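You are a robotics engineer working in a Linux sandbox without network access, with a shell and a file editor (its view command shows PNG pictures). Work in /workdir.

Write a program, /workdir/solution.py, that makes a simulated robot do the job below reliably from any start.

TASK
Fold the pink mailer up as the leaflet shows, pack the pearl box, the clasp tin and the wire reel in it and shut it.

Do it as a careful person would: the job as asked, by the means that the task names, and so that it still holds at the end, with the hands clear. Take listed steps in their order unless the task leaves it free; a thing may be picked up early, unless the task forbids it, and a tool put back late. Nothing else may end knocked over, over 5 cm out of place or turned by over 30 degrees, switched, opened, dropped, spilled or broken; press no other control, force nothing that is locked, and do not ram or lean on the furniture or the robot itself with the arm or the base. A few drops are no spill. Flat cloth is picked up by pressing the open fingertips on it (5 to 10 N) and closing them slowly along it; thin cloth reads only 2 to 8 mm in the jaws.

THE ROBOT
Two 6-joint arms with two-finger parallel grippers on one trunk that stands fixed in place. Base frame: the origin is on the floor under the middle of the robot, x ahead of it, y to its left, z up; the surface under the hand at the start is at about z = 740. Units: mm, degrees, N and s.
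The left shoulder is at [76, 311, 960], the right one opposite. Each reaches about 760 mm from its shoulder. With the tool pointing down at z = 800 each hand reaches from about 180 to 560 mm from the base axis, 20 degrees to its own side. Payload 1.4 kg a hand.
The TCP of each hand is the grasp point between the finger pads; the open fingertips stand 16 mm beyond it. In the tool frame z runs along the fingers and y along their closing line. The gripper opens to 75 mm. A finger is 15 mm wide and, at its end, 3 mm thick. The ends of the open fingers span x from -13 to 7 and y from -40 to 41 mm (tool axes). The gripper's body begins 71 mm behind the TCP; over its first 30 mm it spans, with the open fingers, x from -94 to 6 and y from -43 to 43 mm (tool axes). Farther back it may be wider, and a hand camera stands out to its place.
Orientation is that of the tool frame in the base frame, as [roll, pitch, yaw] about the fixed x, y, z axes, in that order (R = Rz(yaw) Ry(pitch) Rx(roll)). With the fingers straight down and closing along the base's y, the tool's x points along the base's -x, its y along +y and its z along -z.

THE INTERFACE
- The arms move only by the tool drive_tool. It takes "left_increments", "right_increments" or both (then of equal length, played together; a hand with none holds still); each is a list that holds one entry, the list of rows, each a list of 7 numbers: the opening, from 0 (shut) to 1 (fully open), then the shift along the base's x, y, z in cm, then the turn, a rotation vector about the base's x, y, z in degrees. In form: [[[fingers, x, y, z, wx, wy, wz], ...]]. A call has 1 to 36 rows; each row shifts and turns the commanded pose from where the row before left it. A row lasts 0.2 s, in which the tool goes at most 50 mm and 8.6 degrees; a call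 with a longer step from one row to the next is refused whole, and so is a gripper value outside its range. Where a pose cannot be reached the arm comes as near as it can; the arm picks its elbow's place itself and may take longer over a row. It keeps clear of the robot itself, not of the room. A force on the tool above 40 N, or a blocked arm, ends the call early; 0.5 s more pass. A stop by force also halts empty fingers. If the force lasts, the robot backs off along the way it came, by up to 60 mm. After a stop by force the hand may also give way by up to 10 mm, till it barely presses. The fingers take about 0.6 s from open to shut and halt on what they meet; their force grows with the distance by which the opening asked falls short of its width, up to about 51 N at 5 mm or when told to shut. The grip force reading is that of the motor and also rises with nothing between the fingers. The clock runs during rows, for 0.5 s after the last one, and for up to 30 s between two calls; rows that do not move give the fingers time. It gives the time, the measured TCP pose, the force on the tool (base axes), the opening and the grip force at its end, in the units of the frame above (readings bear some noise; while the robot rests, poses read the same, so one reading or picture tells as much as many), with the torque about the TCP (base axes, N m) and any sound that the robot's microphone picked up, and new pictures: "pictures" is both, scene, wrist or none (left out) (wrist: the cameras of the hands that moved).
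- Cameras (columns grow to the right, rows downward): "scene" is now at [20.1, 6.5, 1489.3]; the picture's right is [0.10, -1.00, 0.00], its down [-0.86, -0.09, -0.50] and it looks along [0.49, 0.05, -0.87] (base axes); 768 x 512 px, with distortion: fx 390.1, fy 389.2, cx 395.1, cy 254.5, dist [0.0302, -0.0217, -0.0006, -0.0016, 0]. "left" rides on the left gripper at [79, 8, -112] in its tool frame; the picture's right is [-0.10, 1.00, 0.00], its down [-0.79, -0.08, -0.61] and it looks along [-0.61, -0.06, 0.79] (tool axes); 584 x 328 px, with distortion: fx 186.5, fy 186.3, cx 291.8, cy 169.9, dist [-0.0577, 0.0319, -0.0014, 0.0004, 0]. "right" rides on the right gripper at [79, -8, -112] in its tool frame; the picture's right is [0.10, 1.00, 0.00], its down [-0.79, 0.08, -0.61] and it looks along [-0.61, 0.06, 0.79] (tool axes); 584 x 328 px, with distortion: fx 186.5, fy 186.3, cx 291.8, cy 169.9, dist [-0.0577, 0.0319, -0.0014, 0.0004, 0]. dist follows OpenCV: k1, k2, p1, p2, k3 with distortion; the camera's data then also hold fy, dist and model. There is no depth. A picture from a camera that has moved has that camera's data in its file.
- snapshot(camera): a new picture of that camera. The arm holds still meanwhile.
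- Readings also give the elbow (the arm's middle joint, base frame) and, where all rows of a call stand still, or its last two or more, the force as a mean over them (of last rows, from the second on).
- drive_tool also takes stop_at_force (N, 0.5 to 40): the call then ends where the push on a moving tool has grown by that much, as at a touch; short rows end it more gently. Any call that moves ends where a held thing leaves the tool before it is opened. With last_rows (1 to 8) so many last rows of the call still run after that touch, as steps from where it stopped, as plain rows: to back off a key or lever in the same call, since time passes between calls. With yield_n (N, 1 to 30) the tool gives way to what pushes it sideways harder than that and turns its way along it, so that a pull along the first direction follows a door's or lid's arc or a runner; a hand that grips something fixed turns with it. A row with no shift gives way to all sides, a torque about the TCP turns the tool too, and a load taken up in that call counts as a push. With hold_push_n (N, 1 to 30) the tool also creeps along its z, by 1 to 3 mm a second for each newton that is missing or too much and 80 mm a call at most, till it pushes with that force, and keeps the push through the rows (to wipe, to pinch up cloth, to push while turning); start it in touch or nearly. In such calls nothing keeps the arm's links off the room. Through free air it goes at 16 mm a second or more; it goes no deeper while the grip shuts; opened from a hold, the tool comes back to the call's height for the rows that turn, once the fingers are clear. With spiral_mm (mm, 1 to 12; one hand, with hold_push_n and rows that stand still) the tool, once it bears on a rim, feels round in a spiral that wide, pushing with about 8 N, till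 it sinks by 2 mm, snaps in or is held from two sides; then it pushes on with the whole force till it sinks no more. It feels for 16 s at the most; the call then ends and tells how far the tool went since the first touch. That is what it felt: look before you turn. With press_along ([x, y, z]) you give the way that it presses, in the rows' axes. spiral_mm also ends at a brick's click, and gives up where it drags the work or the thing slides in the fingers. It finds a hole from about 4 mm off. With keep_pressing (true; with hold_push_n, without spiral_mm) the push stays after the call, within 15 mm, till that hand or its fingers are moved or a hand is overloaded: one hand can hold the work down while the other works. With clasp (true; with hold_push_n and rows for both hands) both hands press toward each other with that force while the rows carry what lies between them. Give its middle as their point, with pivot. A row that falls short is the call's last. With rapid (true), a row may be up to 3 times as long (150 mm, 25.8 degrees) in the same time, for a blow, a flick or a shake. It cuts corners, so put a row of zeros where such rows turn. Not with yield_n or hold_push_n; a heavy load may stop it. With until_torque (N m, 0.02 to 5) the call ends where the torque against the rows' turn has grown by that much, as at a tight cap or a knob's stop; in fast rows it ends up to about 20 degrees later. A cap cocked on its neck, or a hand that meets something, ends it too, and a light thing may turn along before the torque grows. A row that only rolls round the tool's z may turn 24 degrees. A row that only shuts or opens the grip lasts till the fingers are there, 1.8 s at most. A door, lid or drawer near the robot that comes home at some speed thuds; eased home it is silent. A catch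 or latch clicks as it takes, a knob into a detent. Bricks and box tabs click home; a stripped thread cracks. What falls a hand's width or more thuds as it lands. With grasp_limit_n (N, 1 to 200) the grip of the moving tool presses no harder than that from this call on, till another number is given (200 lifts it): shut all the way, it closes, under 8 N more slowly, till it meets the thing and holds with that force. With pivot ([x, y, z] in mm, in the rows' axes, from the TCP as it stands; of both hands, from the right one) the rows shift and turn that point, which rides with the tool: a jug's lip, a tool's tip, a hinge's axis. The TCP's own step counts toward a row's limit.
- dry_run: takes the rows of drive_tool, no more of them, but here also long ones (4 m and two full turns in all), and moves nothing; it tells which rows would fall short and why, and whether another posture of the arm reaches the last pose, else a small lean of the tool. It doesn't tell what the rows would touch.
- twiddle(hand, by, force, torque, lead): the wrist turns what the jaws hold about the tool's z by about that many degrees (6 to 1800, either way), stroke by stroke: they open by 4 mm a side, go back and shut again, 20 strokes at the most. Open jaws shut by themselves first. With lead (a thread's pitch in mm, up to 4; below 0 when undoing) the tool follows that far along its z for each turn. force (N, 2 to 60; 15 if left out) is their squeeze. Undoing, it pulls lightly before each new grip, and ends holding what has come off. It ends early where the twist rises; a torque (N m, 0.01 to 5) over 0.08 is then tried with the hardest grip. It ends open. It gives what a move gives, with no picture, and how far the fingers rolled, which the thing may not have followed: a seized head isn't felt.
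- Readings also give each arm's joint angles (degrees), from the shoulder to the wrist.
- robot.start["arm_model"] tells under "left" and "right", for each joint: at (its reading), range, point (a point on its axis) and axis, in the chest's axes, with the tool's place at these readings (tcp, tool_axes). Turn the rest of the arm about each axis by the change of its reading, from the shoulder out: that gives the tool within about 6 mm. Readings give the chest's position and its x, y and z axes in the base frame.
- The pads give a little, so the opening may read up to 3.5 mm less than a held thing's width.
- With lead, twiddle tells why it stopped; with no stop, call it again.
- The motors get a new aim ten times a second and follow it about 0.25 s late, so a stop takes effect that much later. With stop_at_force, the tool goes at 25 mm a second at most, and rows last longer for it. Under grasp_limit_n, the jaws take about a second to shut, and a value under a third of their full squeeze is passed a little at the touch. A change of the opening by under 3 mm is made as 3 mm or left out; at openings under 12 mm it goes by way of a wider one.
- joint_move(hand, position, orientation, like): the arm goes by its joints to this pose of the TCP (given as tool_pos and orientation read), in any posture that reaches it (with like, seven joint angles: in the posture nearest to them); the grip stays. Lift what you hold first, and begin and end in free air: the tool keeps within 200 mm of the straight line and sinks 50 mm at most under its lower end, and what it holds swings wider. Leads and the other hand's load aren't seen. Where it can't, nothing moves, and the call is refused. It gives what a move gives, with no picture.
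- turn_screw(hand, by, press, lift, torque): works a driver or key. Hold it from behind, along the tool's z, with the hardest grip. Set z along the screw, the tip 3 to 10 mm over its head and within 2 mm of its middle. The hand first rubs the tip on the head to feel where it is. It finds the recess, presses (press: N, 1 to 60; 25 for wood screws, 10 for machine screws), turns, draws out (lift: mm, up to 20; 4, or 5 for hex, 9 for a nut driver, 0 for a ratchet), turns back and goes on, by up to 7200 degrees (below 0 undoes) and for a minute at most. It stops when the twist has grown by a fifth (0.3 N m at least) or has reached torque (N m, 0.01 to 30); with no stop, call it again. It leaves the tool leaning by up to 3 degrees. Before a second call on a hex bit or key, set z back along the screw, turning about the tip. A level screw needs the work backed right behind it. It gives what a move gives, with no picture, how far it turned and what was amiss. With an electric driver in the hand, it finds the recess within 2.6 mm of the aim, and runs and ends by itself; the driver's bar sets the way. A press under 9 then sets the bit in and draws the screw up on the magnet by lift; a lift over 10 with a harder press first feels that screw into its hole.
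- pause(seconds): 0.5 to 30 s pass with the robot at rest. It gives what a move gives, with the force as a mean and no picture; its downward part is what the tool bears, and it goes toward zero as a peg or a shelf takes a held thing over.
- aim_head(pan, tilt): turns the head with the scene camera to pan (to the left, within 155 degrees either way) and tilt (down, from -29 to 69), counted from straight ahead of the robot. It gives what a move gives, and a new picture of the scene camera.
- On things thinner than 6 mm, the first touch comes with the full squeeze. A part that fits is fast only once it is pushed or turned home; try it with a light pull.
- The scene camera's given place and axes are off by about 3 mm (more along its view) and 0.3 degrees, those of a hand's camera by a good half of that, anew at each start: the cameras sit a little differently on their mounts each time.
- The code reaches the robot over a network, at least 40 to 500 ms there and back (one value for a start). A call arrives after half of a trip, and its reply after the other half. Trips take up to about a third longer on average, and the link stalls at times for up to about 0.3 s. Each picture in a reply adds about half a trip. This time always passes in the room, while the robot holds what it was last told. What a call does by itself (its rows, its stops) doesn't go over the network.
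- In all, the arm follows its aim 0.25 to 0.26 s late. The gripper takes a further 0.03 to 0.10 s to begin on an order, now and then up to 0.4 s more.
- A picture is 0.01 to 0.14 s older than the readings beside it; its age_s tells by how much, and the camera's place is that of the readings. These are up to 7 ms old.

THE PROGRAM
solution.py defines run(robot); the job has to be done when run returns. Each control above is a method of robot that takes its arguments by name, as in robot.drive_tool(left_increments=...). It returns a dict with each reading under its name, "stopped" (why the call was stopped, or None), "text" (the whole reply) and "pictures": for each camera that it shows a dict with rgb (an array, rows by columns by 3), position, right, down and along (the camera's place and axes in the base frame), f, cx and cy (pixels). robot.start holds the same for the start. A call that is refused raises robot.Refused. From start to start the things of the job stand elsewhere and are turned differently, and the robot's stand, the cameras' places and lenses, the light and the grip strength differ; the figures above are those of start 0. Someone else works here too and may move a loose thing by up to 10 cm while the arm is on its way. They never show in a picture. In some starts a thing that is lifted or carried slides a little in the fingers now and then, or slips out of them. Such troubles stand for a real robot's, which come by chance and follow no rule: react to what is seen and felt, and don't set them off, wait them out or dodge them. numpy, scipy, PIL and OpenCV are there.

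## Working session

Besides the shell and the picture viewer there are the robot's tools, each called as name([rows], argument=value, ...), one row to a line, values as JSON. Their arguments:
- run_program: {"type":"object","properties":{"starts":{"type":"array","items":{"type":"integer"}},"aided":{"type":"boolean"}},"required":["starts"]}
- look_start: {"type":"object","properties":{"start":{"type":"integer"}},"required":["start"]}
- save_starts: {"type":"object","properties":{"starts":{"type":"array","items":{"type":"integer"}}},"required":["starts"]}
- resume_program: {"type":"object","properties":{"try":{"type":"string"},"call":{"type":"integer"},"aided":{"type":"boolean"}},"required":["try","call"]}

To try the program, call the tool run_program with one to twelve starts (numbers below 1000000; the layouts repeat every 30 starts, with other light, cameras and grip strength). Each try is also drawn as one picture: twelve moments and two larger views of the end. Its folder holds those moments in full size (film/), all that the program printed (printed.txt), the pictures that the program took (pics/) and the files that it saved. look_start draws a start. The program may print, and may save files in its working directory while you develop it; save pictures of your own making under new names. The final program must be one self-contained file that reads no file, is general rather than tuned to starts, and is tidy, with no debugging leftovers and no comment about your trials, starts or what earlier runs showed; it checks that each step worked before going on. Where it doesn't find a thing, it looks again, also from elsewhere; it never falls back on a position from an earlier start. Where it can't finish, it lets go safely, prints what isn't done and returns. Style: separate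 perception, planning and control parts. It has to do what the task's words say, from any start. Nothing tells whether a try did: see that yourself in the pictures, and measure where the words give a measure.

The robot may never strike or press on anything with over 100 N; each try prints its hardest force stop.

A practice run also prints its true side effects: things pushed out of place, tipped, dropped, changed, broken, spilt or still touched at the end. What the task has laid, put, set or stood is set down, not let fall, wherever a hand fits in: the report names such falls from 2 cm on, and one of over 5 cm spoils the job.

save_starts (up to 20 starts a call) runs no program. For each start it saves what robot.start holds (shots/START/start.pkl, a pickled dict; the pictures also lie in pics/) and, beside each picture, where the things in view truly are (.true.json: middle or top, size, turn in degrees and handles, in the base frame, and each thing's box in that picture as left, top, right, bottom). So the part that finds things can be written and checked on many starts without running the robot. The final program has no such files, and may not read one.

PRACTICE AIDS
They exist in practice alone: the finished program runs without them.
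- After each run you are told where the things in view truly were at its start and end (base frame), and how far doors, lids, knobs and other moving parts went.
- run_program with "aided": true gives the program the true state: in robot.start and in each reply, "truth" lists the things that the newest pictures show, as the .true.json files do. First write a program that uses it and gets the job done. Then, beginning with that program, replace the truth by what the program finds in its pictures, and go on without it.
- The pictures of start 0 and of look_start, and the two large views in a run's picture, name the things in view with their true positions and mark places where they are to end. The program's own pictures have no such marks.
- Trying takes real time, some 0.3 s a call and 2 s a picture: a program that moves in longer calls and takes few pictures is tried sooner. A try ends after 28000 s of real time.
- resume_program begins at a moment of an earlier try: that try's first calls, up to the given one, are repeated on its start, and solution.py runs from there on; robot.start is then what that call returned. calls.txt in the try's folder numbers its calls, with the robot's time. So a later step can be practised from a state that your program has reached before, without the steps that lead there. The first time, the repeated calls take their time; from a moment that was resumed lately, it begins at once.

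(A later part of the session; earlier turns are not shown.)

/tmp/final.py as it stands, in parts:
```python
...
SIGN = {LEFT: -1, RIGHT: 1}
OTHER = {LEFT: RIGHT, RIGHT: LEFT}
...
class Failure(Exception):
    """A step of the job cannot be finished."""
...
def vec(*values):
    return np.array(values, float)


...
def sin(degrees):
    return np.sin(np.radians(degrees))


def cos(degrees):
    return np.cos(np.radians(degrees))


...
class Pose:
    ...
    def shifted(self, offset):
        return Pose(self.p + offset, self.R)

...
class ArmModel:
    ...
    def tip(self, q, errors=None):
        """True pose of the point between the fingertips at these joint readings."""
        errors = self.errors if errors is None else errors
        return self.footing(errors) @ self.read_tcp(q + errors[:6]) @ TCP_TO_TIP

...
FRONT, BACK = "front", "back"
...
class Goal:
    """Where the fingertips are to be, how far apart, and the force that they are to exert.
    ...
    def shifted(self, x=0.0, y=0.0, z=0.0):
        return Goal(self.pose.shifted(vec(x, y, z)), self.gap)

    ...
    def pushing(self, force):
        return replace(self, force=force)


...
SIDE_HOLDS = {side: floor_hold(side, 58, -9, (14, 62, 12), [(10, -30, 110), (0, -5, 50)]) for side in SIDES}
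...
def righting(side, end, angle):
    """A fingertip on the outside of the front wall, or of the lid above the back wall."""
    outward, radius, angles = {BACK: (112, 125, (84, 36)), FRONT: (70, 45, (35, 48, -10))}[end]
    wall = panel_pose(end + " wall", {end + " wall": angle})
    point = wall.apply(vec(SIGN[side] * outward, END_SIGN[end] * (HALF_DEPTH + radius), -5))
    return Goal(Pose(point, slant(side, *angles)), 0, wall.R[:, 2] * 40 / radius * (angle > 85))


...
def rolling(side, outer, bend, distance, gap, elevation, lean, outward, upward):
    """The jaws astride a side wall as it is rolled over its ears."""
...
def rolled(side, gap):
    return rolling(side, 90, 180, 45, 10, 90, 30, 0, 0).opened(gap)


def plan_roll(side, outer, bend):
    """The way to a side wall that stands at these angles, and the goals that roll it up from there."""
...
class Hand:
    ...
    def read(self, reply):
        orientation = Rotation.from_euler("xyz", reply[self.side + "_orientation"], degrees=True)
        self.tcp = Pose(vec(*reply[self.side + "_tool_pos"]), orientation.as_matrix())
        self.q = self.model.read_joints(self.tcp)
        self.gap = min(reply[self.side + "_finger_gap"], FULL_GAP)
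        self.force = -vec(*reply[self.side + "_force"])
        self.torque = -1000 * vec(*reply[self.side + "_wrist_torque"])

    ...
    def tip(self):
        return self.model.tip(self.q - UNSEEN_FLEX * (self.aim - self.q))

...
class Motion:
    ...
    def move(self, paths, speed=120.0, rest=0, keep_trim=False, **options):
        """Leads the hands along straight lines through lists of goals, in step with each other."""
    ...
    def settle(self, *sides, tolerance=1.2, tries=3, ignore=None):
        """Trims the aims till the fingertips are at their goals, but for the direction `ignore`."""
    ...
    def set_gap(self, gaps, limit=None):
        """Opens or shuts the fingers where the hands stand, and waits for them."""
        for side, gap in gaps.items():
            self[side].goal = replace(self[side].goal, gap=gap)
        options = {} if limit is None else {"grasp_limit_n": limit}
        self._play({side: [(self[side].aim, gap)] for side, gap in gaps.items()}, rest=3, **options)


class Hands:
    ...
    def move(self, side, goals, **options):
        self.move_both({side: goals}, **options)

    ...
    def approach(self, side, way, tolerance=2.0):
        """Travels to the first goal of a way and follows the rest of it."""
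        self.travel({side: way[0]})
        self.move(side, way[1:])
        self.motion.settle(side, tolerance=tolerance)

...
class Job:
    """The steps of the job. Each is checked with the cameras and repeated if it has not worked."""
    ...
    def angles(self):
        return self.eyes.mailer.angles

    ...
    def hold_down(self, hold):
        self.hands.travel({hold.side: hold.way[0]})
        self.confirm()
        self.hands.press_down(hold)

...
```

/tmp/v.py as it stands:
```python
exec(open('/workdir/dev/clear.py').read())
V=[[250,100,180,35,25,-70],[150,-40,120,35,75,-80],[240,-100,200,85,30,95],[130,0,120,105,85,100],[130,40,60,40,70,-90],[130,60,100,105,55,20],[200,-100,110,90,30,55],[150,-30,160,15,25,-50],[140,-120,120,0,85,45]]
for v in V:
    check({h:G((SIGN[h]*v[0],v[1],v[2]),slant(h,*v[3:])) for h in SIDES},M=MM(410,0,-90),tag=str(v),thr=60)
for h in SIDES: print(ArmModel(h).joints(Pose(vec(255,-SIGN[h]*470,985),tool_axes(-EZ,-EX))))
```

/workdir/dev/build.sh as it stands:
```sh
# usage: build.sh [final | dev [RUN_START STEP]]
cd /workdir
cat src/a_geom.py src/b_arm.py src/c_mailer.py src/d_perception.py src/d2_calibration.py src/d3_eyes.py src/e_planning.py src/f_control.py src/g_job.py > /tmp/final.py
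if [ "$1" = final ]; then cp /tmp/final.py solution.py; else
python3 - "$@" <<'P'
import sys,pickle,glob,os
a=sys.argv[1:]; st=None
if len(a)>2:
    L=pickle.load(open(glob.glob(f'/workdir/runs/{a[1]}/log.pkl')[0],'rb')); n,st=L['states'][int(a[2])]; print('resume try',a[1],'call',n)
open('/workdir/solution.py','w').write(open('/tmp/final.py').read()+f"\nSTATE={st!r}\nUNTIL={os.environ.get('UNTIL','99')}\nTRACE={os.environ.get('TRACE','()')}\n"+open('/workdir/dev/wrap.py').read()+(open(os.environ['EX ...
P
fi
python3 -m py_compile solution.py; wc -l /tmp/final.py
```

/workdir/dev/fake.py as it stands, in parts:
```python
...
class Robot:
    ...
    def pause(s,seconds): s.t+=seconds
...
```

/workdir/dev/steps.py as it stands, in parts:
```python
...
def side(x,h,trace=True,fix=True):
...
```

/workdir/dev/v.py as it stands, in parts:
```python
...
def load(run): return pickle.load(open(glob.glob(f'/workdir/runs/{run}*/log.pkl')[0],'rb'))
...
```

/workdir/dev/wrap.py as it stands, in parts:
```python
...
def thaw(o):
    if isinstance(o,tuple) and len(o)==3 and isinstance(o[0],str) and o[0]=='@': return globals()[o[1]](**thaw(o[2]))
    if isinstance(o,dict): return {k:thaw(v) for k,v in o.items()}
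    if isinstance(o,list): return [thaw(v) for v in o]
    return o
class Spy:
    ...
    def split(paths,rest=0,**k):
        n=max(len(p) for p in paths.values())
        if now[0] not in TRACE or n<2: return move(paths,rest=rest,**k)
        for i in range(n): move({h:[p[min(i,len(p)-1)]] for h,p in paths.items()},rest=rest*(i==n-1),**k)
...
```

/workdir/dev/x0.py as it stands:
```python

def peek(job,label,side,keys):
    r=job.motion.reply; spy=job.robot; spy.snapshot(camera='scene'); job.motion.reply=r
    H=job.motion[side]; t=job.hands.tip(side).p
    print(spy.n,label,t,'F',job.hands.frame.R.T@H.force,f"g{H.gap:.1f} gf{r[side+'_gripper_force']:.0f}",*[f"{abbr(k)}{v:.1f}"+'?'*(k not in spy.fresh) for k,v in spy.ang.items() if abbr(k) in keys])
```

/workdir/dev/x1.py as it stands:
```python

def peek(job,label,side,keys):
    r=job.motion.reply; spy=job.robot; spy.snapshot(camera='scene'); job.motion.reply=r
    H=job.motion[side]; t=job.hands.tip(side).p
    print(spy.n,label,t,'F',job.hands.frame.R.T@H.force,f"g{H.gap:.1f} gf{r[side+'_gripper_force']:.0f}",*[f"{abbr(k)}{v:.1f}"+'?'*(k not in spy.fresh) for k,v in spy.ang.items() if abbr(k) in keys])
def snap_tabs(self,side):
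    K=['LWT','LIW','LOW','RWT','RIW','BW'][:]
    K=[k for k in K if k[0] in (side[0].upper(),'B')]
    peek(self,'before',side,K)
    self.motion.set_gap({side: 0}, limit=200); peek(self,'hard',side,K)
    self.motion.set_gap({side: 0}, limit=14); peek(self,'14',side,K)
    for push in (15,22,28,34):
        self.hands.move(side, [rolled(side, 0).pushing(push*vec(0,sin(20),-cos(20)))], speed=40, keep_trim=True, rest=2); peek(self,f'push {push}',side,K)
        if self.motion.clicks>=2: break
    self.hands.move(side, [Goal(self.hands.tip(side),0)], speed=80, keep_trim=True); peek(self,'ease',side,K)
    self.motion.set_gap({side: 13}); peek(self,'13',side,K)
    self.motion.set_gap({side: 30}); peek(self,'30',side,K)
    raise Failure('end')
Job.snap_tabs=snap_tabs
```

```bash
cd /workdir && cat > /tmp/a.py <<'E'
exec(open('/workdir/dev/v.py').read().split("if __name__")[0])
for run,h,a,b in (('107','left',434,461),('105_start8','right',578,590),('105_start8','right',614,624),('105_start0','left',436,443)):
    print(run)
    for e in load(run)['log']:
        r=e['r']
        if a<=e['n']<=b and h+'_finger_gap' in r:
            print(e['n'],e['where'],r['time_s'],'cmd',thaw(e['goal'][h]).gap,'gap',r[h+'_finger_gap'],'gf',r[h+'_gripper_force'],r['stopped'])
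E
python3 /tmp/a.py; tail -25 runs/107_start0/calls.txt | cut -c1-260
```

```text
107
434 roll_side 899.1 cmd 0.0 gap 0.0 gf 39.0 None
435 roll_side 900.1 cmd 0.0 gap 0.0 gf 38.9 None
436 roll_side 901.2 cmd 0.0 gap 0.0 gf 39.0 None
437 roll_side 902.6 cmd 0.0 gap 0.0 gf 39.7 None
438 roll_side 905.3 cmd 0.0 gap 0.0 gf 39.1 None
439 roll_side 907.2 cmd 30.0 gap 30.0 gf 0.0 None
440 roll_side 909.2 cmd 58.0 gap 58.0 gf 0.4 None
441 roll_side 913.6 cmd 42.0 gap 39.8 gf 0.9 None
442 roll_side 914.9 cmd 20 gap 25.8 gf 0.7 None
444 snap_tabs 916.9 cmd 0 gap 8.6 gf 35.9 None
446 snap_tabs 918.5 cmd 0 gap 8.6 gf 35.3 None
448 snap_tabs 921.0 cmd 0 gap 8.6 gf 35.8 None
450 snap_tabs 923.0 cmd 0 gap 8.6 gf 35.8 None
452 snap_tabs 924.8 cmd 0 gap 8.6 gf 36.1 None
454 snap_tabs 926.6 cmd 0 gap 8.6 gf 35.7 None
456 snap_tabs 929.1 cmd 0 gap 8.6 gf 36.0 None
458 snap_tabs 930.7 cmd 13 gap 12.6 gf 0.9 None
460 snap_tabs 932.5 cmd 30 gap 29.6 gf 0.6 None
105_start8
578 roll_side 1201.8 cmd 65.15151515151516 gap 64.9 gf 0.1 None
579 roll_side 1203.1 cmd 65.15151515151516 gap 64.9 gf 0.0 None
580 roll_side 1204.2 cmd 65.15151515151516 gap 64.9 gf 0.1 None
581 roll_side 1205.3 cmd 65.15151515151516 gap 64.9 gf 0.0 None
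582 roll_side 1206.4 cmd 65.15151515151516 gap 64.9 gf 0.1 None
583 roll_side 1208.9 cmd 54.0 gap 54.1 gf 0.4 None
584 roll_side 1211.6 cmd 42.0 gap 40.5 gf 3.9 None
585 roll_side 1212.9 cmd 20 gap 20.7 gf 4.8 None
586 snap_tabs 1219.2 cmd 0 gap 8.8 gf 21.5 None
587 snap_tabs 1220.7 cmd 0 gap 8.8 gf 21.2 None
588 snap_tabs 1223.8 cmd 0 gap 8.8 gf 21.7 None
589 snap_tabs 1225.3 cmd 0 gap 8.8 gf 21.1 None
590 snap_tabs 1226.8 cmd 0 gap 8.8 gf 21.1 None
105_start8
614 roll_side 1277.9 cmd 65.15151515151516 gap 64.7 gf 0.0 None
615 roll_side 1279.0 cmd 65.15151515151516 gap 64.7 gf 0.1 None
616 roll_side 1280.2 cmd 65.15151515151516 gap 64.7 gf 0.0 None
617 roll_side 1281.3 cmd 65.15151515151516 gap 64.7 gf 0.1 None
618 roll_side 1283.8 cmd 54.0 gap 53.9 gf 0.2 None
619 roll_side 1286.5 cmd 42.0 gap 41.8 gf 0.4 None
620 roll_side 1287.9 cmd 20 gap 20.0 gf 1.0 None
621 snap_tabs 1289.6 cmd 0 gap 8.4 gf 58.4 None
622 snap_tabs 1291.0 cmd 0 gap 9.0 gf 9.4 None
623 snap_tabs 1294.2 cmd 0 gap 9.2 gf 11.2 None
624 snap_tabs 1295.7 cmd 0 gap 9.2 gf 10.0 None
105_start0
436 roll_side 905.8 cmd 30.0 gap 30.0 gf 0.1 None
437 roll_side 907.8 cmd 58.0 gap 58.0 gf 0.4 None
438 roll_side 912.3 cmd 42.0 gap 39.8 gf 0.6 None
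439 roll_side 914.2 cmd 20 gap 18.0 gf 2.6 None
440 snap_tabs 915.9 cmd 0 gap 8.4 gf 50.5 None
441 snap_tabs 917.3 cmd 0 gap 9.0 gf 11.1 None
442 snap_tabs 920.4 cmd 0 gap 9.2 gf 9.4 None
443 snap_tabs 921.8 cmd 0 gap 9.2 gf 9.7 None
437 902.6 s drive_tool
438 905.3 s drive_tool
439 907.2 s drive_tool
440 909.2 s drive_tool
441 913.6 s drive_tool
442 914.9 s drive_tool
443 915.0 s snapshot
444 916.9 s drive_tool
445 917.0 s snapshot
446 918.5 s drive_tool
447 918.6 s snapshot
448 921.0 s drive_tool
449 921.1 s snapshot
450 923.0 s drive_tool
451 923.1 s snapshot
452 924.8 s drive_tool
453 924.9 s snapshot
454 926.6 s drive_tool
455 926.8 s snapshot
456 929.1 s drive_tool
457 929.2 s snapshot
458 930.7 s drive_tool
459 930.8 s snapshot
460 932.5 s drive_tool
461 932.7 s snapshot
```

```bash
cd /workdir && cat dev/x0.py > dev/x1.py; cat >> dev/x1.py <<'E'
def snap_tabs(self,side):
    K=[side[0].upper()+k for k in ('WT','IW')]
    self.motion.set_gap({side: 0}, limit=200); peek(self,'hard',side,K)
    for grip in (6,10,14,18):
        self.motion.set_gap({side: 14}); self.hands.move(side,[rolled(side,14).shifted(0,-4,7)],speed=40); self.motion.settle(side); peek(self,'open',side,K)
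        self.motion.set_gap({side: 0}, limit=grip); peek(self,f'grip {grip}',side,K)
        for push in (1.3*grip+2,1.6*grip+4,1.8*grip+6):
            self.hands.move(side, [rolled(side, 0).pushing(min(36,push)*vec(0,sin(20),-cos(20)))], speed=40, keep_trim=True, rest=2); peek(self,f'push {push:.0f}',side,K)
            if self.motion.clicks>=2 or self.hands.tip(side).p[2]<12: break
        self.hands.move(side, [Goal(self.hands.tip(side),0)], speed=80, keep_trim=True)
        if self.motion.clicks>=2: break
    self.motion.set_gap({side: 30}); peek(self,'30',side,K)
    raise Failure('end')
Job.snap_tabs=snap_tabs
E
EXP=dev/x1.py UNTIL=7 sh dev/build.sh dev 105_start0 7
```

```text
resume try 105_start0 call 409
2185 /tmp/final.py
```

resume_program(try="105_start0", call=409, aided=true)

```text
start 0: the program ran to its end; ended at 987 s after 102 calls; force stops 0; side effects: mailer is still touched; mailer left inner is still touched; picture: runs/108_start0/film.png
truly, at the start (base frame, mm): pink mailer middle [439.0, -56.0, 741.0], turned -143.0 degrees; pearl box middle [451.0, 373.0, 748.0], turned -125.0 degrees; pink mailer inside top [441.0, -59.0, 743.0], turned -143.0 degrees; clasp tin middle [552.0, 259.0, 748.0], turned -92.0 degrees; wire reel middle [483.0, -372.0, 748.0], turned -82.0 degrees; pink mailer right outer wall middle [335.0, -135.0, 741.0], turned to -0.0 degrees (shut 90.0, open 0.0); pink mailer right front ear middle [291.0, -60.0, 741.0], turned to -0.0 degrees (shut 90.0, open 0.0); pink mailer right wall top middle [308.0, -156.0, 741.0], turned to -0.0 degrees (shut 90.0, open 0.0); pink mailer right inner wall middle [281.0, -177.0, 741.0], turned to -0.0 degrees (shut 90.0, open 0.0); pink mailer right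 back ear middle [396.0, -198.0, 741.0], turned to 0.0 degrees (shut 90.0, open 0.0); pink mailer front wall middle [385.0, 13.0, 741.0], turned to 0.0 degrees (shut 90.0, open 0.0); pink mailer back wall middle [492.0, -126.0, 741.0], turned to -0.0 degrees (shut 90.0, open 0.0); pink mailer right lid wing middle [457.0, -262.0, 741.0], turned to 0.0 degrees (shut 90.0, open 0.0); pink mailer lid middle [545.0, -195.0, 741.0], turned to -0.0 degrees (shut 90.0, open 0.0); pink mailer left front ear middle [481.0, 86.0, 741.0], turned to -0.0 degrees (shut 90.0, open 0.0); pink mailer left outer wall middle [542.0, 23.0, 741.0], turned to -0.0 degrees (shut 90.0, open 0.0)
truly, at the end (base frame, mm): pink mailer middle [444.0, -2.0, 741.0], turned -91.0 degrees; pearl box middle [444.0, 435.0, 748.0], turned -160.0 degrees; pink mailer inside top [448.0, -2.0, 743.0], turned -91.0 degrees; wire reel middle [476.0, -440.0, 748.0], turned -91.0 degrees; pink mailer left front ear middle [410.0, 94.0, 774.0], turned to 89.4 degrees (shut 90.0, open 0.0); pink mailer left outer wall middle [445.0, 97.0, 773.0], turned to 89.2 degrees (shut 90.0, open 0.0); pink mailer left inner wall middle [445.0, 83.0, 778.0], turned to 106.4 degrees (shut 90.0, open 0.0); pink mailer left wall top middle [445.0, 94.0, 806.0], turned to 59.5 degrees (shut 90.0, open 0.0); pink mailer right front ear middle [408.0, -97.0, 774.0], turned to 88.6 degrees (shut 90.0, open 0.0); pink mailer left back ear middle [476.0, 93.0, 771.0], turned to 89.5 degrees (shut 90.0, open 0.0); pink mailer right back ear middle [473.0, -97.0, 771.0], turned to 90.5 degrees (shut 90.0, open 0.0); pink mailer right outer wall middle [442.0, -132.0, 742.0], turned to 0.0 degrees (shut 90.0, open 0.0); pink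 mailer front wall middle [384.0, -1.0, 773.0], turned to 84.4 degrees (shut 90.0, open 0.0); pink mailer back wall middle [499.0, -3.0, 773.0], turned to 91.0 degrees (shut 90.0, open 0.0); pink mailer right wall top middle [441.0, -167.0, 742.0], turned to 0.2 degrees (shut 90.0, open 0.0); pink mailer left lid wing middle [507.0, 107.0, 859.0], turned to 0.8 degrees (shut 90.0, open 0.0)
truly, parts that move: pink mailer right outer wall turns from 90 (shut) to 0 (open) degrees: -0 at the start, -0 to -0 on the way, 0 at the end; pink mailer right front ear turns from 90 (shut) to 0 (open) degrees: -0 at the start, -0 to 88.7 on the way, 88.6 at the end; pink mailer right wall top turns from 90 (shut) to 0 (open) degrees: -0 at the start, -0 to 0.3 on the way, 0.2 at the end; pink mailer right inner wall turns from 90 (shut) to 0 (open) degrees: -0 at the start, -0 to 18.6 on the way, 18.6 at the end; pink mailer right back ear turns from 90 (shut) to 0 (open) degrees: 0 at the start, 0 to 90.6 on the way, 90.5 at the end; pink mailer front wall turns from 90 (shut) to 0 (open) degrees: 0 at the start, 0 to 92.4 on the way, 84.4 at the end; pink mailer back wall turns from 90 (shut) to 0 (open) degrees: -0 at the start, -0 to 92.4 on the way, 91 at the end; pink mailer right lid wing turns from 90 (shut) to 0 (open) degrees: 0 at the start, -2.5 to 0 on the way, -2.5 at the end
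449 hard [-95.  -3.  21.] F [-2. -0. -0.] g8.4 gf51 LIW111.6 LWT68.5
455 open [-93. -12.  28.] F [-2. -0.  0.] g14.0 gf0 LIW110.1 LWT63.4
457 grip 6 [-95. -12.  28.] F [-2. -0. -0.] g8.6 gf23 LIW114.8 LWT65.1
459 push 10 [-95. -12.  27.] F [ -0.   6. -12.] g8.6 gf23 LIW114.8 LWT65.0
461 push 14 [-95. -12.  27.] F [ -0.   6. -16.] g8.6 gf22 LIW114.8 LWT65.0
463 push 17 [-95. -12.  27.] F [ -1.   5. -20.] g8.6 gf22 LIW114.7 LWT65.1
470 open [-93. -11.  28.] F [-3. -3.  1.] g13.8 gf0 LIW110.7 LWT63.0
472 grip 10 [-95. -11.  27.] F [-1. -1. -0.] g8.6 gf25 LIW115.0 LWT64.8
474 push 15 [-95. -11.  26.] F [ -1.   7. -18.] g8.6 gf25 LIW115.1 LWT64.8
476 push 20 [-95. -11.  26.] F [ -0.   6. -23.] g8.6 gf25 LIW114.9 LWT64.9
478 push 24 [-95. -11.  25.] F [ -1.   8. -24.] g8.6 gf25 LIW114.4 LWT65.5
485 open [-94. -11.  27.] F [-1. -1.  0.] g13.8 gf1 LIW111.5 LWT63.0
487 grip 14 [-95. -11.  27.] F [-1. -1.  0.] g8.8 gf15 LIW115.7 LWT64.1
489 push 20 [-95.  -9.  21.] F [ -1.   5. -16.] g8.8 gf15 LIW113.7 LWT66.2
491 push 26 [-95.  -7.  15.] F [ -3.   4. -17.] g8.8 gf15 LIW112.2 LWT67.7
493 push 31 [-95.  -6.   7.] F [ -3.   4. -16.] g9.0 gf16 LIW110.9 LWT69.2
500 open [-93. -11.  28.] F [-1. -0. -0.] g14.0 gf0 LIW112.8 LWT61.2
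502 grip 18 [-95. -12.  28.] F [-1. -2. -0.] g8.4 gf32 LIW116.8 LWT62.9
504 push 25 [-95. -11.  27.] F [ -1.   8. -26.] g8.4 gf33 LIW116.7 LWT63.1
506 push 33 [-96. -12.  22.] F [ -2.  12. -31.] g8.4 gf33 LIW116.3 LWT63.5
508 push 38 [-96. -12.  22.] F [ -3.  11. -31.] g8.4 gf33 LIW115.9 LWT63.9
511 30 [-95. -11.  27.] F [ 0.  0. -2.] g29.6 gf0 LIW106.4 LWT59.5
FAILED step 7 511 Failure('end')
calls 511 t 987 cpu 1
```

```bash
cd /workdir && ls runs/056_start8 dev_081 | head -60; tail -16 runs/056_start8/calls.txt; grep -n "press" dev/e2[0-9].py dev/steps.py | head -30
```

```text
dev_081:
c1.py
c2.py
c3.py
c4.py
c5.py
c6.py
c7.py
cal.pkl
calib.txt
cam.py
clear.py
e1.py
e10.py
e11.py
e12.py
e13.py
e14.py
e15.py
e16.py
e17.py
e18.py
e19.py
e2.py
e20.py
e21.py
e22.py
e23.py
e24.py
e25.py
e26.py
e27.py
e28.py
e29.py
e3.py
e30.py
e31.py
e32.py
e33.py
e34.py
e35.py
e36.py
e37.py
e38.py
e39.py
e4.py
e5.py
e6.py
e7.py
e8.py
e9.py
flat.py
h.py
kin.py
last.sh
lay.py
lib0.py
lib1.py
mk.sh
model.py
317 578.4 s drive_tool
318 580.7 s drive_tool
319 580.9 s snapshot
320 582.0 s drive_tool
321 583.5 s drive_tool
322 583.7 s snapshot
323 585.5 s drive_tool
324 586.8 s drive_tool
325 588.9 s drive_tool
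326 590.8 s drive_tool
327 592.3 s drive_tool
328 592.5 s snapshot
329 596.2 s drive_tool
330 599.0 s drive_tool
331 603.4 s drive_tool
332 603.6 s snapshot
dev/e21.py:6:        pinch2(x,RIGHT,vec(137.5,190,0),EX,50.5,slant(RIGHT,0,56),A,off=7,trace=True,press=16); x.sync(); x.see('right'); x.show('wing'); x.ckpt('wing')
dev/e26.py:5:        press_on(x,LEFT,holder(LEFT,-58,-9,14,62,12),[(-10,-30,110),(0,-5,50)])
dev/steps.py:6:def pressing(R,press,most=0.2):
dev/steps.py:8:    return press*(hor*min(1,most/max(n,1e-6))-EZ)
dev/steps.py:10:def hold(x,h,at,R,press=16,gap=0,up=90):
dev/steps.py:13:    x.move(**{h:[Goal(P.shifted(-EZ),gap),Goal(P,gap,pressing(R,press,0.1))]},speed=80,keep_trim=True); x.show('hold',h)
dev/steps.py:21:def pinch2(x,h,edge,out,length,R0,angles,press=17,grip=8,off=0,tilt=3,inward=3,wait=3,trace=False):
dev/steps.py:24:    s=np.sign(P.R[:,1]@-out); B=vec(0,s*gap/2,0); side=pressing(R0,press,0.15)
dev/steps.py:30:        Q=Pose(piv,turn(axis*a)@P.R); b=vec(0,s*g/2,0); return Goal(Pose(Q.apply(-b),Q.R),0,(side-out*inward)*f/press,b*share)
dev/steps.py:31:    x.move(**{h:at(0,press,length+off,0.6)},keep_trim=True,rest=5,grasp_limit_n=grip); g=x.m[h].gap+2
dev/steps.py:35:            x.move(**{h:at(a,press,g)},keep_trim=True,speed=70,pictures='wrist'); x.show(f'{a:.0f} grip {x.spy.log[-1]["r"][h+"_gripper_force"]}',h)
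dev/steps.py:38:    else: x.move(**{h:[at(a,press,g) for a in angles]},keep_trim=True,speed=70,rest=wait*5)
dev/steps.py:44:def drag(x,h,at,target,press=9,gap=75,roll=None,speed=70,el=80):
dev/steps.py:49:    def g(s,f=press,dz=0):
dev/steps.py:88:def shove(x,T,edge=190,press=5,mu=0.7,skip=()):
dev/steps.py:94:    x.m.move({h:[G2(h,0,-1),G2(h,0,0,press),G2(h,0,0,press,mu)]+[G2(h,k,0,press,mu) for k in range(1,6)] for h in SIDES},speed=70,keep_trim=True)
dev/steps.py:97:    x.m.move({h:[Goal(E[h],0,-EZ*press),Goal(E[h].shifted(EZ*5)),Goal(E[h].shifted(EZ*70))] for h in SIDES},speed=80)
dev/steps.py:104:def hold_path(x,h,way,R,press=16,gap=0):
dev/steps.py:107:    x.move(**{h:[Goal(P.shifted(-EZ),gap),Goal(P,gap,pressing(R,press,0.1))]},speed=80,keep_trim=True); x.show('hold',h)
dev/steps.py:113:    hold_path(x,LEFT,way,slant(LEFT,25,58,-70),press=15)
dev/steps.py:127:    hold_path(x,LEFT,way,slant(LEFT,0,35,-90),press=15)
dev/steps.py:142:def holder(h,X,Y,az,el,roll,press=15,gap=0,z=3):
dev/steps.py:143:    R=slant(h,az,el,roll); return Goal(Pose(vec(-SIGN[h]*X,Y,z),R),gap,pressing(R,press,0.1))
dev/steps.py:144:def press_on(x,h,g,way):
dev/steps.py:161:    h=RIGHT; press_on(x,LEFT,holder(LEFT,-78,25,77,51,-25),[(-40,-25,110),(-5,-5,50)]); fg=lambda a,**k: front_goal(a,X0=-28,**k)
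dev/steps.py:184:    press_on(x,OTHER[h],holder(OTHER[h],-58,-9,14,62,12),[(-10,-30,110),(0,-5,50)]); s=SIGN[h]
dev/steps.py:223:    press_on(x,OTHER[h],holder(OTHER[h],-58,-9,14,62,12),[(-10,-30,110),(0,-5,50)]); s=SIGN[h]; R=slant(h,78,30,90)
dev/steps.py:234:    x.move(**{h:[G((s*94,-5,66),R),Goal(Pose(vec(s*94,-5,66),R),0,pressing(R,14,0.1))]},speed=50,keep_trim=True)
dev/steps.py:247:    x.move(**{h:[G((s*94,-5,66),R),Goal(Pose(vec(s*94,-5,66),R),0,pressing(R,14,0.1))]},speed=50,keep_trim=True)
dev/steps.py:254:def front_grip(h,X=38,z=40,el=55,gap=0,back=0,press=0):
```

```bash
cd /workdir && cat dev/x0.py > dev/x1.py; cat >> dev/x1.py <<'E'
def right_wall(self, side, end):
    s, start, done = SIGN[side], righting(side, end, 52), righting(side, end, 75)
    way_in, way_out = {BACK: ((s * 70, -15, 25), [(s * 90, 0, 20), (s * 120, -90, 20)]),
                       FRONT: ((s * 20, -10, 60), [(s * 20, -10, 60)])}[end]
    self.hands.approach(side, [start.shifted(*way_in), start])
    self.hands.push([righting(side, end, angle) for angle in (70, {BACK:84,FRONT:93}[end])], speed=50)
    self.motion.settle(side)
    self.hands.push([done] + [done.shifted(*offset) for offset in way_out])
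    peek(self,'righted',side,['BW','FW','lid'])
Job.right_wall=right_wall
def roll_side(self, side):
    K=[side[0].upper()+k for k in ('OW','WT','IW','BE','FE')]+['BW','FW']
    self.hold_down(SIDE_HOLDS[OTHER[side]]); peek(self,'held',side,['BW','FW','lid'])
    for end in (BACK, FRONT):
        if self.angles[end + " wall"] < 85: self.right_wall(side, end)
    way, goals = plan_roll(side, 0, 18)
    self.hands.approach(side, way, 1.2)
    self.hands.move(side, goals[:1], speed=40, keep_trim=True)
    self.hands.push(goals[:9], speed=50); peek(self,'8',side,K)
    for g in goals[9:13]:
        self.hands.push([g],speed=50); peek(self,'st',side,K)
    g=replace(rolling(side,90,155,51,33,90,30,-2,-3.5)); self.hands.push([g],speed=50); self.motion.settle(side); peek(self,'low',side,K)
    self.robot.pause(seconds=4); peek(self,'wait',side,K)
    self.hands.move(side,[rolled(side,0).shifted(z=-4)],speed=40,rest=4,keep_trim=True,grasp_limit_n=200); peek(self,'hard',side,K)
    self.motion.set_gap({side: 14}); peek(self,'14',side,K)
    self.motion.set_gap({side: 30}); peek(self,'30',side,K)
    raise Failure('end')
Job.roll_side=roll_side
E
EXP=dev/x1.py UNTIL=7 sh dev/build.sh dev 105_start0 7
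```

```text
resume try 105_start0 call 409
2185 /tmp/final.py
```

resume_program(try="105_start0", call=409, aided=true)

```text
start 0: the program ran to its end; ended at 935 s after 58 calls; force stops 0; side effects: mailer is still touched; picture: runs/109_start0/film.png
truly, at the start (base frame, mm): pink mailer middle [439.0, -56.0, 741.0], turned -143.0 degrees; pearl box middle [451.0, 373.0, 748.0], turned -125.0 degrees; pink mailer inside top [441.0, -59.0, 743.0], turned -143.0 degrees; clasp tin middle [552.0, 259.0, 748.0], turned -92.0 degrees; wire reel middle [483.0, -372.0, 748.0], turned -82.0 degrees; pink mailer right outer wall middle [335.0, -135.0, 741.0], turned to -0.0 degrees (shut 90.0, open 0.0); pink mailer right front ear middle [291.0, -60.0, 741.0], turned to -0.0 degrees (shut 90.0, open 0.0); pink mailer right wall top middle [308.0, -156.0, 741.0], turned to -0.0 degrees (shut 90.0, open 0.0); pink mailer right inner wall middle [281.0, -177.0, 741.0], turned to -0.0 degrees (shut 90.0, open 0.0); pink mailer right back ear middle [396.0, -198.0, 741.0], turned to 0.0 degrees (shut 90.0, open 0.0); pink mailer front wall middle [385.0, 13.0, 741.0], turned to 0.0 degrees (shut 90.0, open 0.0); pink mailer back wall middle [492.0, -126.0, 741.0], turned to -0.0 degrees (shut 90.0, open 0.0); pink mailer right lid wing middle [457.0, -262.0, 741.0], turned to 0.0 degrees (shut 90.0, open 0.0); pink mailer lid middle [545.0, -195.0, 741.0], turned to -0.0 degrees (shut 90.0, open 0.0); pink mailer left front ear middle [481.0, 86.0, 741.0], turned to -0.0 degrees (shut 90.0, open 0.0); pink mailer left outer wall middle [542.0, 23.0, 741.0], turned to -0.0 degrees (shut 90.0, open 0.0)
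truly, at the end (base frame, mm): pink mailer middle [443.0, -2.0, 741.0], turned -91.0 degrees; pearl box middle [444.0, 435.0, 748.0], turned -160.0 degrees; pink mailer inside top [447.0, -2.0, 743.0], turned -91.0 degrees; wire reel middle [476.0, -440.0, 748.0], turned -91.0 degrees; pink mailer left front ear middle [410.0, 93.0, 773.0], turned to 89.5 degrees (shut 90.0, open 0.0); pink mailer left outer wall middle [444.0, 96.0, 773.0], turned to 89.7 degrees (shut 90.0, open 0.0); pink mailer left inner wall middle [444.0, 88.0, 776.0], turned to 107.3 degrees (shut 90.0, open 0.0); pink mailer left wall top middle [444.0, 93.0, 806.0], turned to 69.5 degrees (shut 90.0, open 0.0); pink mailer right front ear middle [408.0, -98.0, 773.0], turned to 88.6 degrees (shut 90.0, open 0.0); pink mailer left back ear middle [475.0, 92.0, 771.0], turned to 89.5 degrees (shut 90.0, open 0.0); pink mailer right back ear middle [473.0, -97.0, 771.0], turned to 90.5 degrees (shut 90.0, open 0.0); pink mailer right outer wall middle [441.0, -132.0, 742.0], turned to 0.8 degrees (shut 90.0, open 0.0); pink mailer front wall middle [384.0, -2.0, 773.0], turned to 86.4 degrees (shut 90.0, open 0.0); pink mailer back wall middle [499.0, -3.0, 773.0], turned to 90.9 degrees (shut 90.0, open 0.0); pink mailer right wall top middle [441.0, -167.0, 742.0], turned to 0.2 degrees (shut 90.0, open 0.0); pink mailer left lid wing middle [508.0, 107.0, 859.0], turned to 0.9 degrees (shut 90.0, open 0.0)
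truly, parts that move: pink mailer right outer wall turns from 90 (shut) to 0 (open) degrees: -0 at the start, -0 to 0.8 on the way, 0.8 at the end; pink mailer right front ear turns from 90 (shut) to 0 (open) degrees: -0 at the start, -0 to 88.7 on the way, 88.6 at the end; pink mailer right wall top turns from 90 (shut) to 0 (open) degrees: -0 at the start, -0 to 0.3 on the way, 0.2 at the end; pink mailer right inner wall turns from 90 (shut) to 0 (open) degrees: -0 at the start, -0 to 18.6 on the way, 18.6 at the end; pink mailer right back ear turns from 90 (shut) to 0 (open) degrees: 0 at the start, 0 to 90.6 on the way, 90.5 at the end; pink mailer front wall turns from 90 (shut) to 0 (open) degrees: 0 at the start, 0 to 92.4 on the way, 86.4 at the end; pink mailer back wall turns from 90 (shut) to 0 (open) degrees: -0 at the start, -0 to 92.4 on the way, 90.9 at the end; pink mailer right lid wing turns from 90 (shut) to 0 (open) degrees: 0 at the start, -2.5 to 0 on the way, -2.5 at the end
416 held [-200.  -51.  191.] F [ 1. -1. -0.] g0.0 gf40 FW78.4 BW83.5 lid-12.5
426 righted [-233.    4.  138.] F [ 3. -5.  0.] g0.0 gf40 FW78.4 BW92.4 lid-9.6
437 righted [-90. -83. 101.] F [-2. -2.  2.] g0.0 gf39 FW87.3 BW92.4 lid-9.6
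446 8 [-101.   -4.   65.] F [2. 0. 1.] g58.0 gf0 FW87.3 BW91.6 LFE90.1 LOW90.4 LIW28.7 LWT7.0 LBE91.1
448 st [-85.   1.  62.] F [ 2.  0. -0.] g54.0 gf0 FW87.3 BW91.6 LFE90.1 LOW90.4 LIW40.5 LWT47.4 LBE91.1
450 st [-73.  -0.  48.] F [ 1.  0. -2.] g48.2 gf0 FW87.3 BW91.4 LFE89.9 LOW90.3 LIW50.5 LWT65.6 LBE91.1
452 st [-77.  -1.  37.] F [ 1.  1. -3.] g39.8 gf1 FW87.3 BW91.3 LFE89.5 LOW89.9 LIW67.0 LWT69.3 LBE91.1
454 st [-79.  -2.  27.] F [ 2.  0. -2.] g35.2 gf1 FW87.3 BW91.3 LFE89.4 LOW88.8 LIW76.4 LWT72.9 LBE91.1
459 low [-82. -12.  17.] F [-2. -3.  0.] g33.2 gf1 FW87.3 BW91.0 LFE89.3 LOW88.4 LIW78.3 LWT78.9 LBE89.4
461 wait [-82. -12.  17.] F [-2. -3.  0.] g33.2 gf1 FW87.3 BW91.0 LFE89.3 LOW88.4 LIW78.3 LWT78.9 LBE89.4
463 hard [-95. -10.  17.] F [-3.  0.  1.] g8.4 gf51 FW86.4 BW90.9 LFE89.6 LOW90.1 LIW111.6 LWT68.4 LBE89.6
465 14 [-95. -10.  17.] F [-2.  1.  1.] g14.6 gf1 FW86.4 BW90.9 LFE89.5 LOW89.8 LIW107.4 LWT69.5 LBE89.5
467 30 [-100.  -10.   17.] F [-1.  1.  1.] g29.6 gf0 FW86.4 BW90.9 LFE89.5 LOW89.7 LIW107.3 LWT69.5 LBE89.5
FAILED step 7 467 Failure('end')
calls 467 t 934 cpu 0
```

```bash
cd /workdir && sed -i 's/if self.angles\[end + " wall"\] < 85: self.right_wall(side, end)/if end==FRONT: self.right_wall(side, end)/' dev/x1.py && python3 - <<'E'
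s=open('/workdir/dev/x1.py').read()
s=s.replace("    self.motion.set_gap({side: 14}); peek(self,'14',side,K)\n","""    self.motion.set_gap({side: 0},limit=5); peek(self,'light',side,K)
    self.robot.pause(seconds=4); peek(self,'wait',side,K)
    self.motion.set_gap({side: 14},limit=200); peek(self,'14',side,K)
""")
open('/workdir/dev/x1.py','w').write(s)
E
EXP=dev/x1.py UNTIL=7 sh dev/build.sh dev 105_start0 7
```

```text
resume try 105_start0 call 409
2185 /tmp/final.py
```

resume_program(try="105_start0", call=409, aided=true)

```text
start 0: the program ran to its end; ended at 1080 s after 146 calls; force stops 1, the hardest at 40 N; side effects: mailer is still touched; mailer left inner is still touched; picture: runs/110_start0/film.png
truly, at the start (base frame, mm): pink mailer middle [439.0, -56.0, 741.0], turned -143.0 degrees; pearl box middle [451.0, 373.0, 748.0], turned -125.0 degrees; pink mailer inside top [441.0, -59.0, 743.0], turned -143.0 degrees; clasp tin middle [552.0, 259.0, 748.0], turned -92.0 degrees; wire reel middle [483.0, -372.0, 748.0], turned -82.0 degrees; pink mailer right outer wall middle [335.0, -135.0, 741.0], turned to -0.0 degrees (shut 90.0, open 0.0); pink mailer right front ear middle [291.0, -60.0, 741.0], turned to -0.0 degrees (shut 90.0, open 0.0); pink mailer right wall top middle [308.0, -156.0, 741.0], turned to -0.0 degrees (shut 90.0, open 0.0); pink mailer right inner wall middle [281.0, -177.0, 741.0], turned to -0.0 degrees (shut 90.0, open 0.0); pink mailer right back ear middle [396.0, -198.0, 741.0], turned to 0.0 degrees (shut 90.0, open 0.0); pink mailer front wall middle [385.0, 13.0, 741.0], turned to 0.0 degrees (shut 90.0, open 0.0); pink mailer back wall middle [492.0, -126.0, 741.0], turned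 to -0.0 degrees (shut 90.0, open 0.0); pink mailer right lid wing middle [457.0, -262.0, 741.0], turned to 0.0 degrees (shut 90.0, open 0.0); pink mailer lid middle [545.0, -195.0, 741.0], turned to -0.0 degrees (shut 90.0, open 0.0); pink mailer left front ear middle [481.0, 86.0, 741.0], turned to -0.0 degrees (shut 90.0, open 0.0); pink mailer left outer wall middle [542.0, 23.0, 741.0], turned to -0.0 degrees (shut 90.0, open 0.0)
truly, at the end (base frame, mm): pink mailer middle [440.0, 3.0, 741.0], turned -89.0 degrees; pearl box middle [444.0, 435.0, 748.0], turned -160.0 degrees; pink mailer inside top [444.0, 3.0, 743.0], turned -89.0 degrees; wire reel middle [476.0, -440.0, 748.0], turned -91.0 degrees; pink mailer left outer wall middle [438.0, 102.0, 773.0], turned to 89.3 degrees (shut 90.0, open 0.0); pink mailer left inner wall middle [439.0, 90.0, 777.0], turned to 102.2 degrees (shut 90.0, open 0.0); pink mailer left front ear middle [405.0, 97.0, 773.0], turned to 89.4 degrees (shut 90.0, open 0.0); pink mailer left wall top middle [438.0, 99.0, 806.0], turned to 67.8 degrees (shut 90.0, open 0.0); pink mailer right front ear middle [409.0, -96.0, 773.0], turned to 82.5 degrees (shut 90.0, open 0.0); pink mailer right back ear middle [473.0, -91.0, 771.0], turned to 90.3 degrees (shut 90.0, open 0.0); pink mailer right outer wall middle [443.0, -127.0, 742.0], turned to 0.8 degrees (shut 90.0, open 0.0); pink mailer front wall middle [382.0, 2.0, 773.0], turned to 86.4 degrees (shut 90.0, open 0.0); pink mailer back wall middle [496.0, 4.0, 773.0], turned to 91.0 degrees (shut 90.0, open 0.0); pink mailer right wall top middle [444.0, -162.0, 742.0], turned to 0.0 degrees (shut 90.0, open 0.0); pink mailer left lid wing middle [504.0, 115.0, 859.0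], turned to 0.2 degrees (shut 90.0, open 0.0); pink mailer right inner wall middle [444.0, -194.0, 753.0], turned to 18.3 degrees (shut 90.0, open 0.0)
truly, parts that move: pink mailer right outer wall turns from 90 (shut) to 0 (open) degrees: -0 at the start, -0 to 0.8 on the way, 0.8 at the end; pink mailer right front ear turns from 90 (shut) to 0 (open) degrees: -0 at the start, -0 to 88.7 on the way, 82.5 at the end; pink mailer right wall top turns from 90 (shut) to 0 (open) degrees: -0 at the start, -0 to 0.3 on the way, 0 at the end; pink mailer right inner wall turns from 90 (shut) to 0 (open) degrees: -0 at the start, -0 to 18.6 on the way, 18.3 at the end; pink mailer right back ear turns from 90 (shut) to 0 (open) degrees: 0 at the start, 0 to 90.6 on the way, 90.3 at the end; pink mailer front wall turns from 90 (shut) to 0 (open) degrees: 0 at the start, 0 to 92.4 on the way, 86.4 at the end; pink mailer back wall turns from 90 (shut) to 0 (open) degrees: -0 at the start, -0 to 91.7 on the way, 91 at the end; pink mailer right lid wing turns from 90 (shut) to 0 (open) degrees: 0 at the start, -2.5 to 0 on the way, -2.4 at the end
 in row 2 (right hand): the force on the tool passed its limit at 40 N (the readings are from after the
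 setback 449 roll_side stopped in row 2 (right hand): the force on the tool passed 
 redo 460 left side wall does not lock LOW 54/51 LWT 32/54 LIW 79/57 BW 84/85 FW 87/86 lid -11/-12 LLW -1/0
469 held [-197.  -39.  191.] F [0. 0. 0.] g0.0 gf35 FW85.8 BW84.8 lid-12.2
479 righted [-90. -84. 105.] F [-1. -0.  2.] g0.0 gf35 FW87.3 BW84.8 lid-12.2?
487 8 [-103.   -8.   63.] F [ 1. -0. -2.] g58.2 gf0 FW87.3 BW84.8 LFE87.9 LOW61.1 LIW56.6 LWT54.1 LBE88.9
489 st [-89.  -9.  55.] F [1. 1. 0.] g54.4 gf0 FW87.3 BW84.9 LFE87.9 LOW70.7 LIW58.2 LWT56.6 LBE91.0
491 st [-75.  -7.  51.] F [ 3.  2. -5.] g48.8 gf2 FW87.3 BW91.6 LFE89.3 LOW88.2 LIW68.4 LWT47.1 LBE125.2
493 st [-74.  -6.  51.] F [  6.   5. -11.] g43.2 gf8 FW87.3 BW91.7 LFE91.9 LOW90.4 LIW90.0 LWT28.4 LBE124.3
 setback 494 roll_side the card does not give way
 redo 503 left side wall does not lock LOW 54/52 LWT 26/43 LIW 77/59 BW 90/91 FW 88/87 lid -11/-12 LLW 2/0
513 held [-197.  -43.  190.] F [-0. -1.  0.] g0.0 gf37 FW87.3 BW91.1 lid-12.2
521 righted [-91. -86. 106.] F [-1. -1.  1.] g0.0 gf37 FW87.3 BW91.0 lid-12.2?
530 8 [-102.   -9.   63.] F [0. 0. 2.] g57.8 gf0 FW87.3 BW91.0 LFE87.9 LOW62.5 LIW58.4 LWT42.6 LBE91.2
532 st [-88.  -9.  55.] F [ 2. -0.  4.] g53.8 gf1 FW87.3 BW91.0 LFE87.9 LOW71.5 LIW65.2 LWT49.3 LBE91.2
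534 st [-79.  -8.  45.] F [ 3.  1. -1.] g47.8 gf0 FW87.3 BW91.1 LFE88.6 LOW82.4 LIW79.8 LWT47.8 LBE91.3
536 st [-78.  -9.  33.] F [ 0. -1. -1.] g40.2 gf1 FW87.3 BW91.1 LFE89.3 LOW87.9 LIW80.0 LWT60.8 LBE91.2
538 st [-81. -10.  26.] F [ 3.  0. -2.] g32.8 gf1 FW87.3 BW91.1 LFE89.4 LOW88.8 LIW86.3 LWT66.0 LBE90.7
543 low [-84. -11.  18.] F [ 1.  1. -1.] g33.4 gf0 FW87.3 BW91.1 LFE89.3 LOW88.2 LIW88.7 LWT67.6 LBE89.4
545 wait [-84. -11.  18.] F [ 1.  1. -1.] g33.4 gf0 FW87.3 BW91.1 LFE89.3 LOW88.1 LIW88.7 LWT67.6 LBE89.4
547 hard [-96.  -6.  19.] F [-1. -0. -1.] g8.4 gf50 FW86.5 BW91.0 LFE89.8 LOW90.3 LIW111.9 LWT68.1 LBE89.8
549 light [-96.  -6.  19.] F [-2. -0.  1.] g9.0 gf9 FW86.4 BW91.0 LFE89.8 LOW90.3 LIW111.7 LWT68.2 LBE89.8
551 wait [-96.  -6.  19.] F [-2. -0.  1.] g9.0 gf9 FW86.4 BW91.0 LFE89.8 LOW90.3 LIW111.7 LWT68.2 LBE89.8
553 14 [-96.  -4.  19.] F [-3. -1.  0.] g14.2 gf0 FW86.4 BW91.0 LFE89.5 LOW89.8 LIW108.7 LWT68.8 LBE89.5
555 30 [-97.  -2.  20.] F [-1.  1.  2.] g30.4 gf1 FW86.4 BW91.0 LFE89.4 LOW89.3 LIW102.2 LWT67.8 LBE89.5
FAILED step 7 555 Failure('end')
calls 555 t 1080 cpu 9
```

```bash
cd /workdir && head -16 runs/110_start0/printed.txt | cut -c1-200; python3 dev/v.py 110 428 451 lr BW,FW,LOW,LWT,LIW
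```

```text
417 held [-200.  -51.  191.] F [-0. -2. -1.] g0.0 gf39 FW78.4 BW83.5 lid-12.5
426 righted [-89. -83. 106.] F [ 1. -1. -2.] g0.0 gf40 FW87.3 BW83.5 lid-12.5
433 8 [-100.   -3.   68.] F [ 2. -2.  1.] g58.0 gf1 FW87.3 BW83.5 LFE89.7 LOW90.2 LIW29.4 LWT6.2 LBE91.1
435 st [-86.   1.  65.] F [ 1. -2. -2.] g54.0 gf0 FW87.3 BW83.5 LFE90.1 LOW90.4 LIW41.1 LWT43.4 LBE91.1
437 st [-73.  -3.  50.] F [ 2.  2. -2.] g48.2 gf1 FW87.3 BW83.5 LFE89.9 LOW90.3 LIW40.2 LWT73.4 LBE91.1
439 st [-76.  -2.  41.] F [ 0. -2. -4.] g39.8 gf1 FW87.3 BW83.7 LFE90.0 LOW90.4 LIW43.8 LWT87.1 LBE90.9
441 st [-79.  -3.  32.] F [ 2.  0. -3.] g35.2 gf1 FW87.3 BW84.2 LFE89.8 LOW90.3 LIW54.1 LWT90.0 LBE90.5
446 low [-84. -10.  18.] F [-1. -3. -1.] g33.2 gf1 FW87.2 BW84.6 LFE89.4 LOW88.8 LIW64.0 LWT92.4 LBE89.3
448 wait [-84. -10.  18.] F [-1. -3. -1.] g33.2 gf1 FW87.2 BW84.6 LFE89.4 LOW88.9 LIW64.2 LWT92.4 LBE89.3
 ! 449 roll_side stopped in row 2 (right hand): the force on the tool passed its limit at 40 N (the readings are from after the
 setback 449 roll_side stopped in row 2 (right hand): the force on the tool passed 
 redo 460 left side wall does not lock LOW 54/51 LWT 32/54 LIW 79/57 BW 84/85 FW 87/86 lid -11/-12 LLW -1/0
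469 held [-197.  -39.  191.] F [0. 0. 0.] g0.0 gf35 FW85.8 BW84.8 lid-12.2
479 righted [-90. -84. 105.] F [-1. -0.  2.] g0.0 gf35 FW87.3 BW84.8 lid-12.2?
487 8 [-103.   -8.   63.] F [ 1. -0. -2.] g58.2 gf0 FW87.3 BW84.8 LFE87.9 LOW61.1 LIW56.6 LWT54.1 LBE88.9
489 st [-89.  -9.  55.] F [1. 1. 0.] g54.4 gf0 FW87.3 BW84.9 LFE87.9 LOW70.7 LIW58.2 LWT56.6 LBE91.0
428 roll_side l[-245 -7 8] e[0 1 0] F[-1 2 -2] g0 r[58 -7 6] e[0 2 3] F[0 1 -17] g0
429 roll_side l[-216 -10 5] e[1 -2 -3] F[3 -2 2] g0 r[58 -7 6] e[0 2 3] F[0 2 -17] g0
430 roll_side l[-178 -7 74] e[-2 1 -2] F[2 -2 4] g0 r[57 -7 7] e[-1 2 4] F[-1 2 -16] g0
431 roll_side l[-136 -6 83] e[-1 2 2] F[2 0 -2] g30 r[57 -7 7] e[-1 2 4] F[-2 1 -14] g0
432 roll_side l[-100 -3 68] e[2 0 1] F[2 -2 1] g58 r[57 -7 7] e[-1 2 4] F[-1 3 -13] g0 => [442, -3] -91 t0 BW84 FW87 LIW29 LOW90 LWT6
434 roll_side l[-86 1 65] e[2 3 5] F[1 -2 -2] g54 r[57 -7 7] e[-1 2 4] F[0 2 -16] g0 => [442, -3] -91 t0 BW84 FW87 LIW41 LOW90 LWT43
436 roll_side l[-73 -3 50] e[10 3 6] F[2 2 -2] g48 r[57 -7 7] e[-1 2 4] F[-1 3 -15] g0 => [442, -3] -91 t0 BW84 FW87 LIW40 LOW90 LWT73
438 roll_side l[-76 -2 41] e[6 5 7] F[0 -2 -4] g40 r[57 -7 7] e[-1 2 4] F[-1 2 -14] g0 => [442, -3] -91 t0 BW84 FW87 LIW44 LOW90 LWT87
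440 roll_side l[-79 -3 32] e[6 5 6] F[2 0 -3] g35 r[57 -7 7] e[-1 2 4] F[-3 3 -14] g0 => [442, -3] -91 t0 BW84 FW87 LIW54 LOW90 LWT90
442 roll_side l[-80 -6 22] e[5 2 1] F[2 -1 -2] g33 r[57 -7 6] e[-1 2 3] F[-1 1 -15] g0
443 roll_side l[-81 -8 20] e[4 0 -1] F[-1 -1 -1] g33 r[57 -7 7] e[-1 2 4] F[0 0 -14] g0
444 roll_side l[-81 -8 19] e[4 0 -1] F[-1 0 -1] g33 r[57 -7 7] e[-1 2 4] F[0 0 -14] g0
445 roll_side l[-84 -10 18] e[1 -2 -3] F[-1 -3 -1] g33 r[57 -7 7] e[-1 2 4] F[-1 1 -14] g0 => [442, -3] -91 t0 BW85 FW87 LIW64 LOW89 LWT92
447 roll_side l[-84 -10 18] e[1 -2 -3] F[0 0 -1] g33 r[57 -7 7] e[-1 2 4] F[-1 1 -13] g0 => [442, -3] -91 t0 BW85 FW87 LIW64 LOW89 LWT92
449 roll_side l[-91 -10 20] e[4 -2 5] F[1 1 0] g8 r[54 -2 10] e[-4 7 7] F[0 0 0] g0
450 lock_side l[-92 -10 20] e[0 0 0] F[0 0 1] g23 r[56 -5 7] e[0 0 0] F[0 0 0] g0
451 lock_side l[-92 -47 114] e[-1 0 -1] F[0 0 0] g22 r[56 -5 8] e[0 0 1] F[-1 1 0] g0
```

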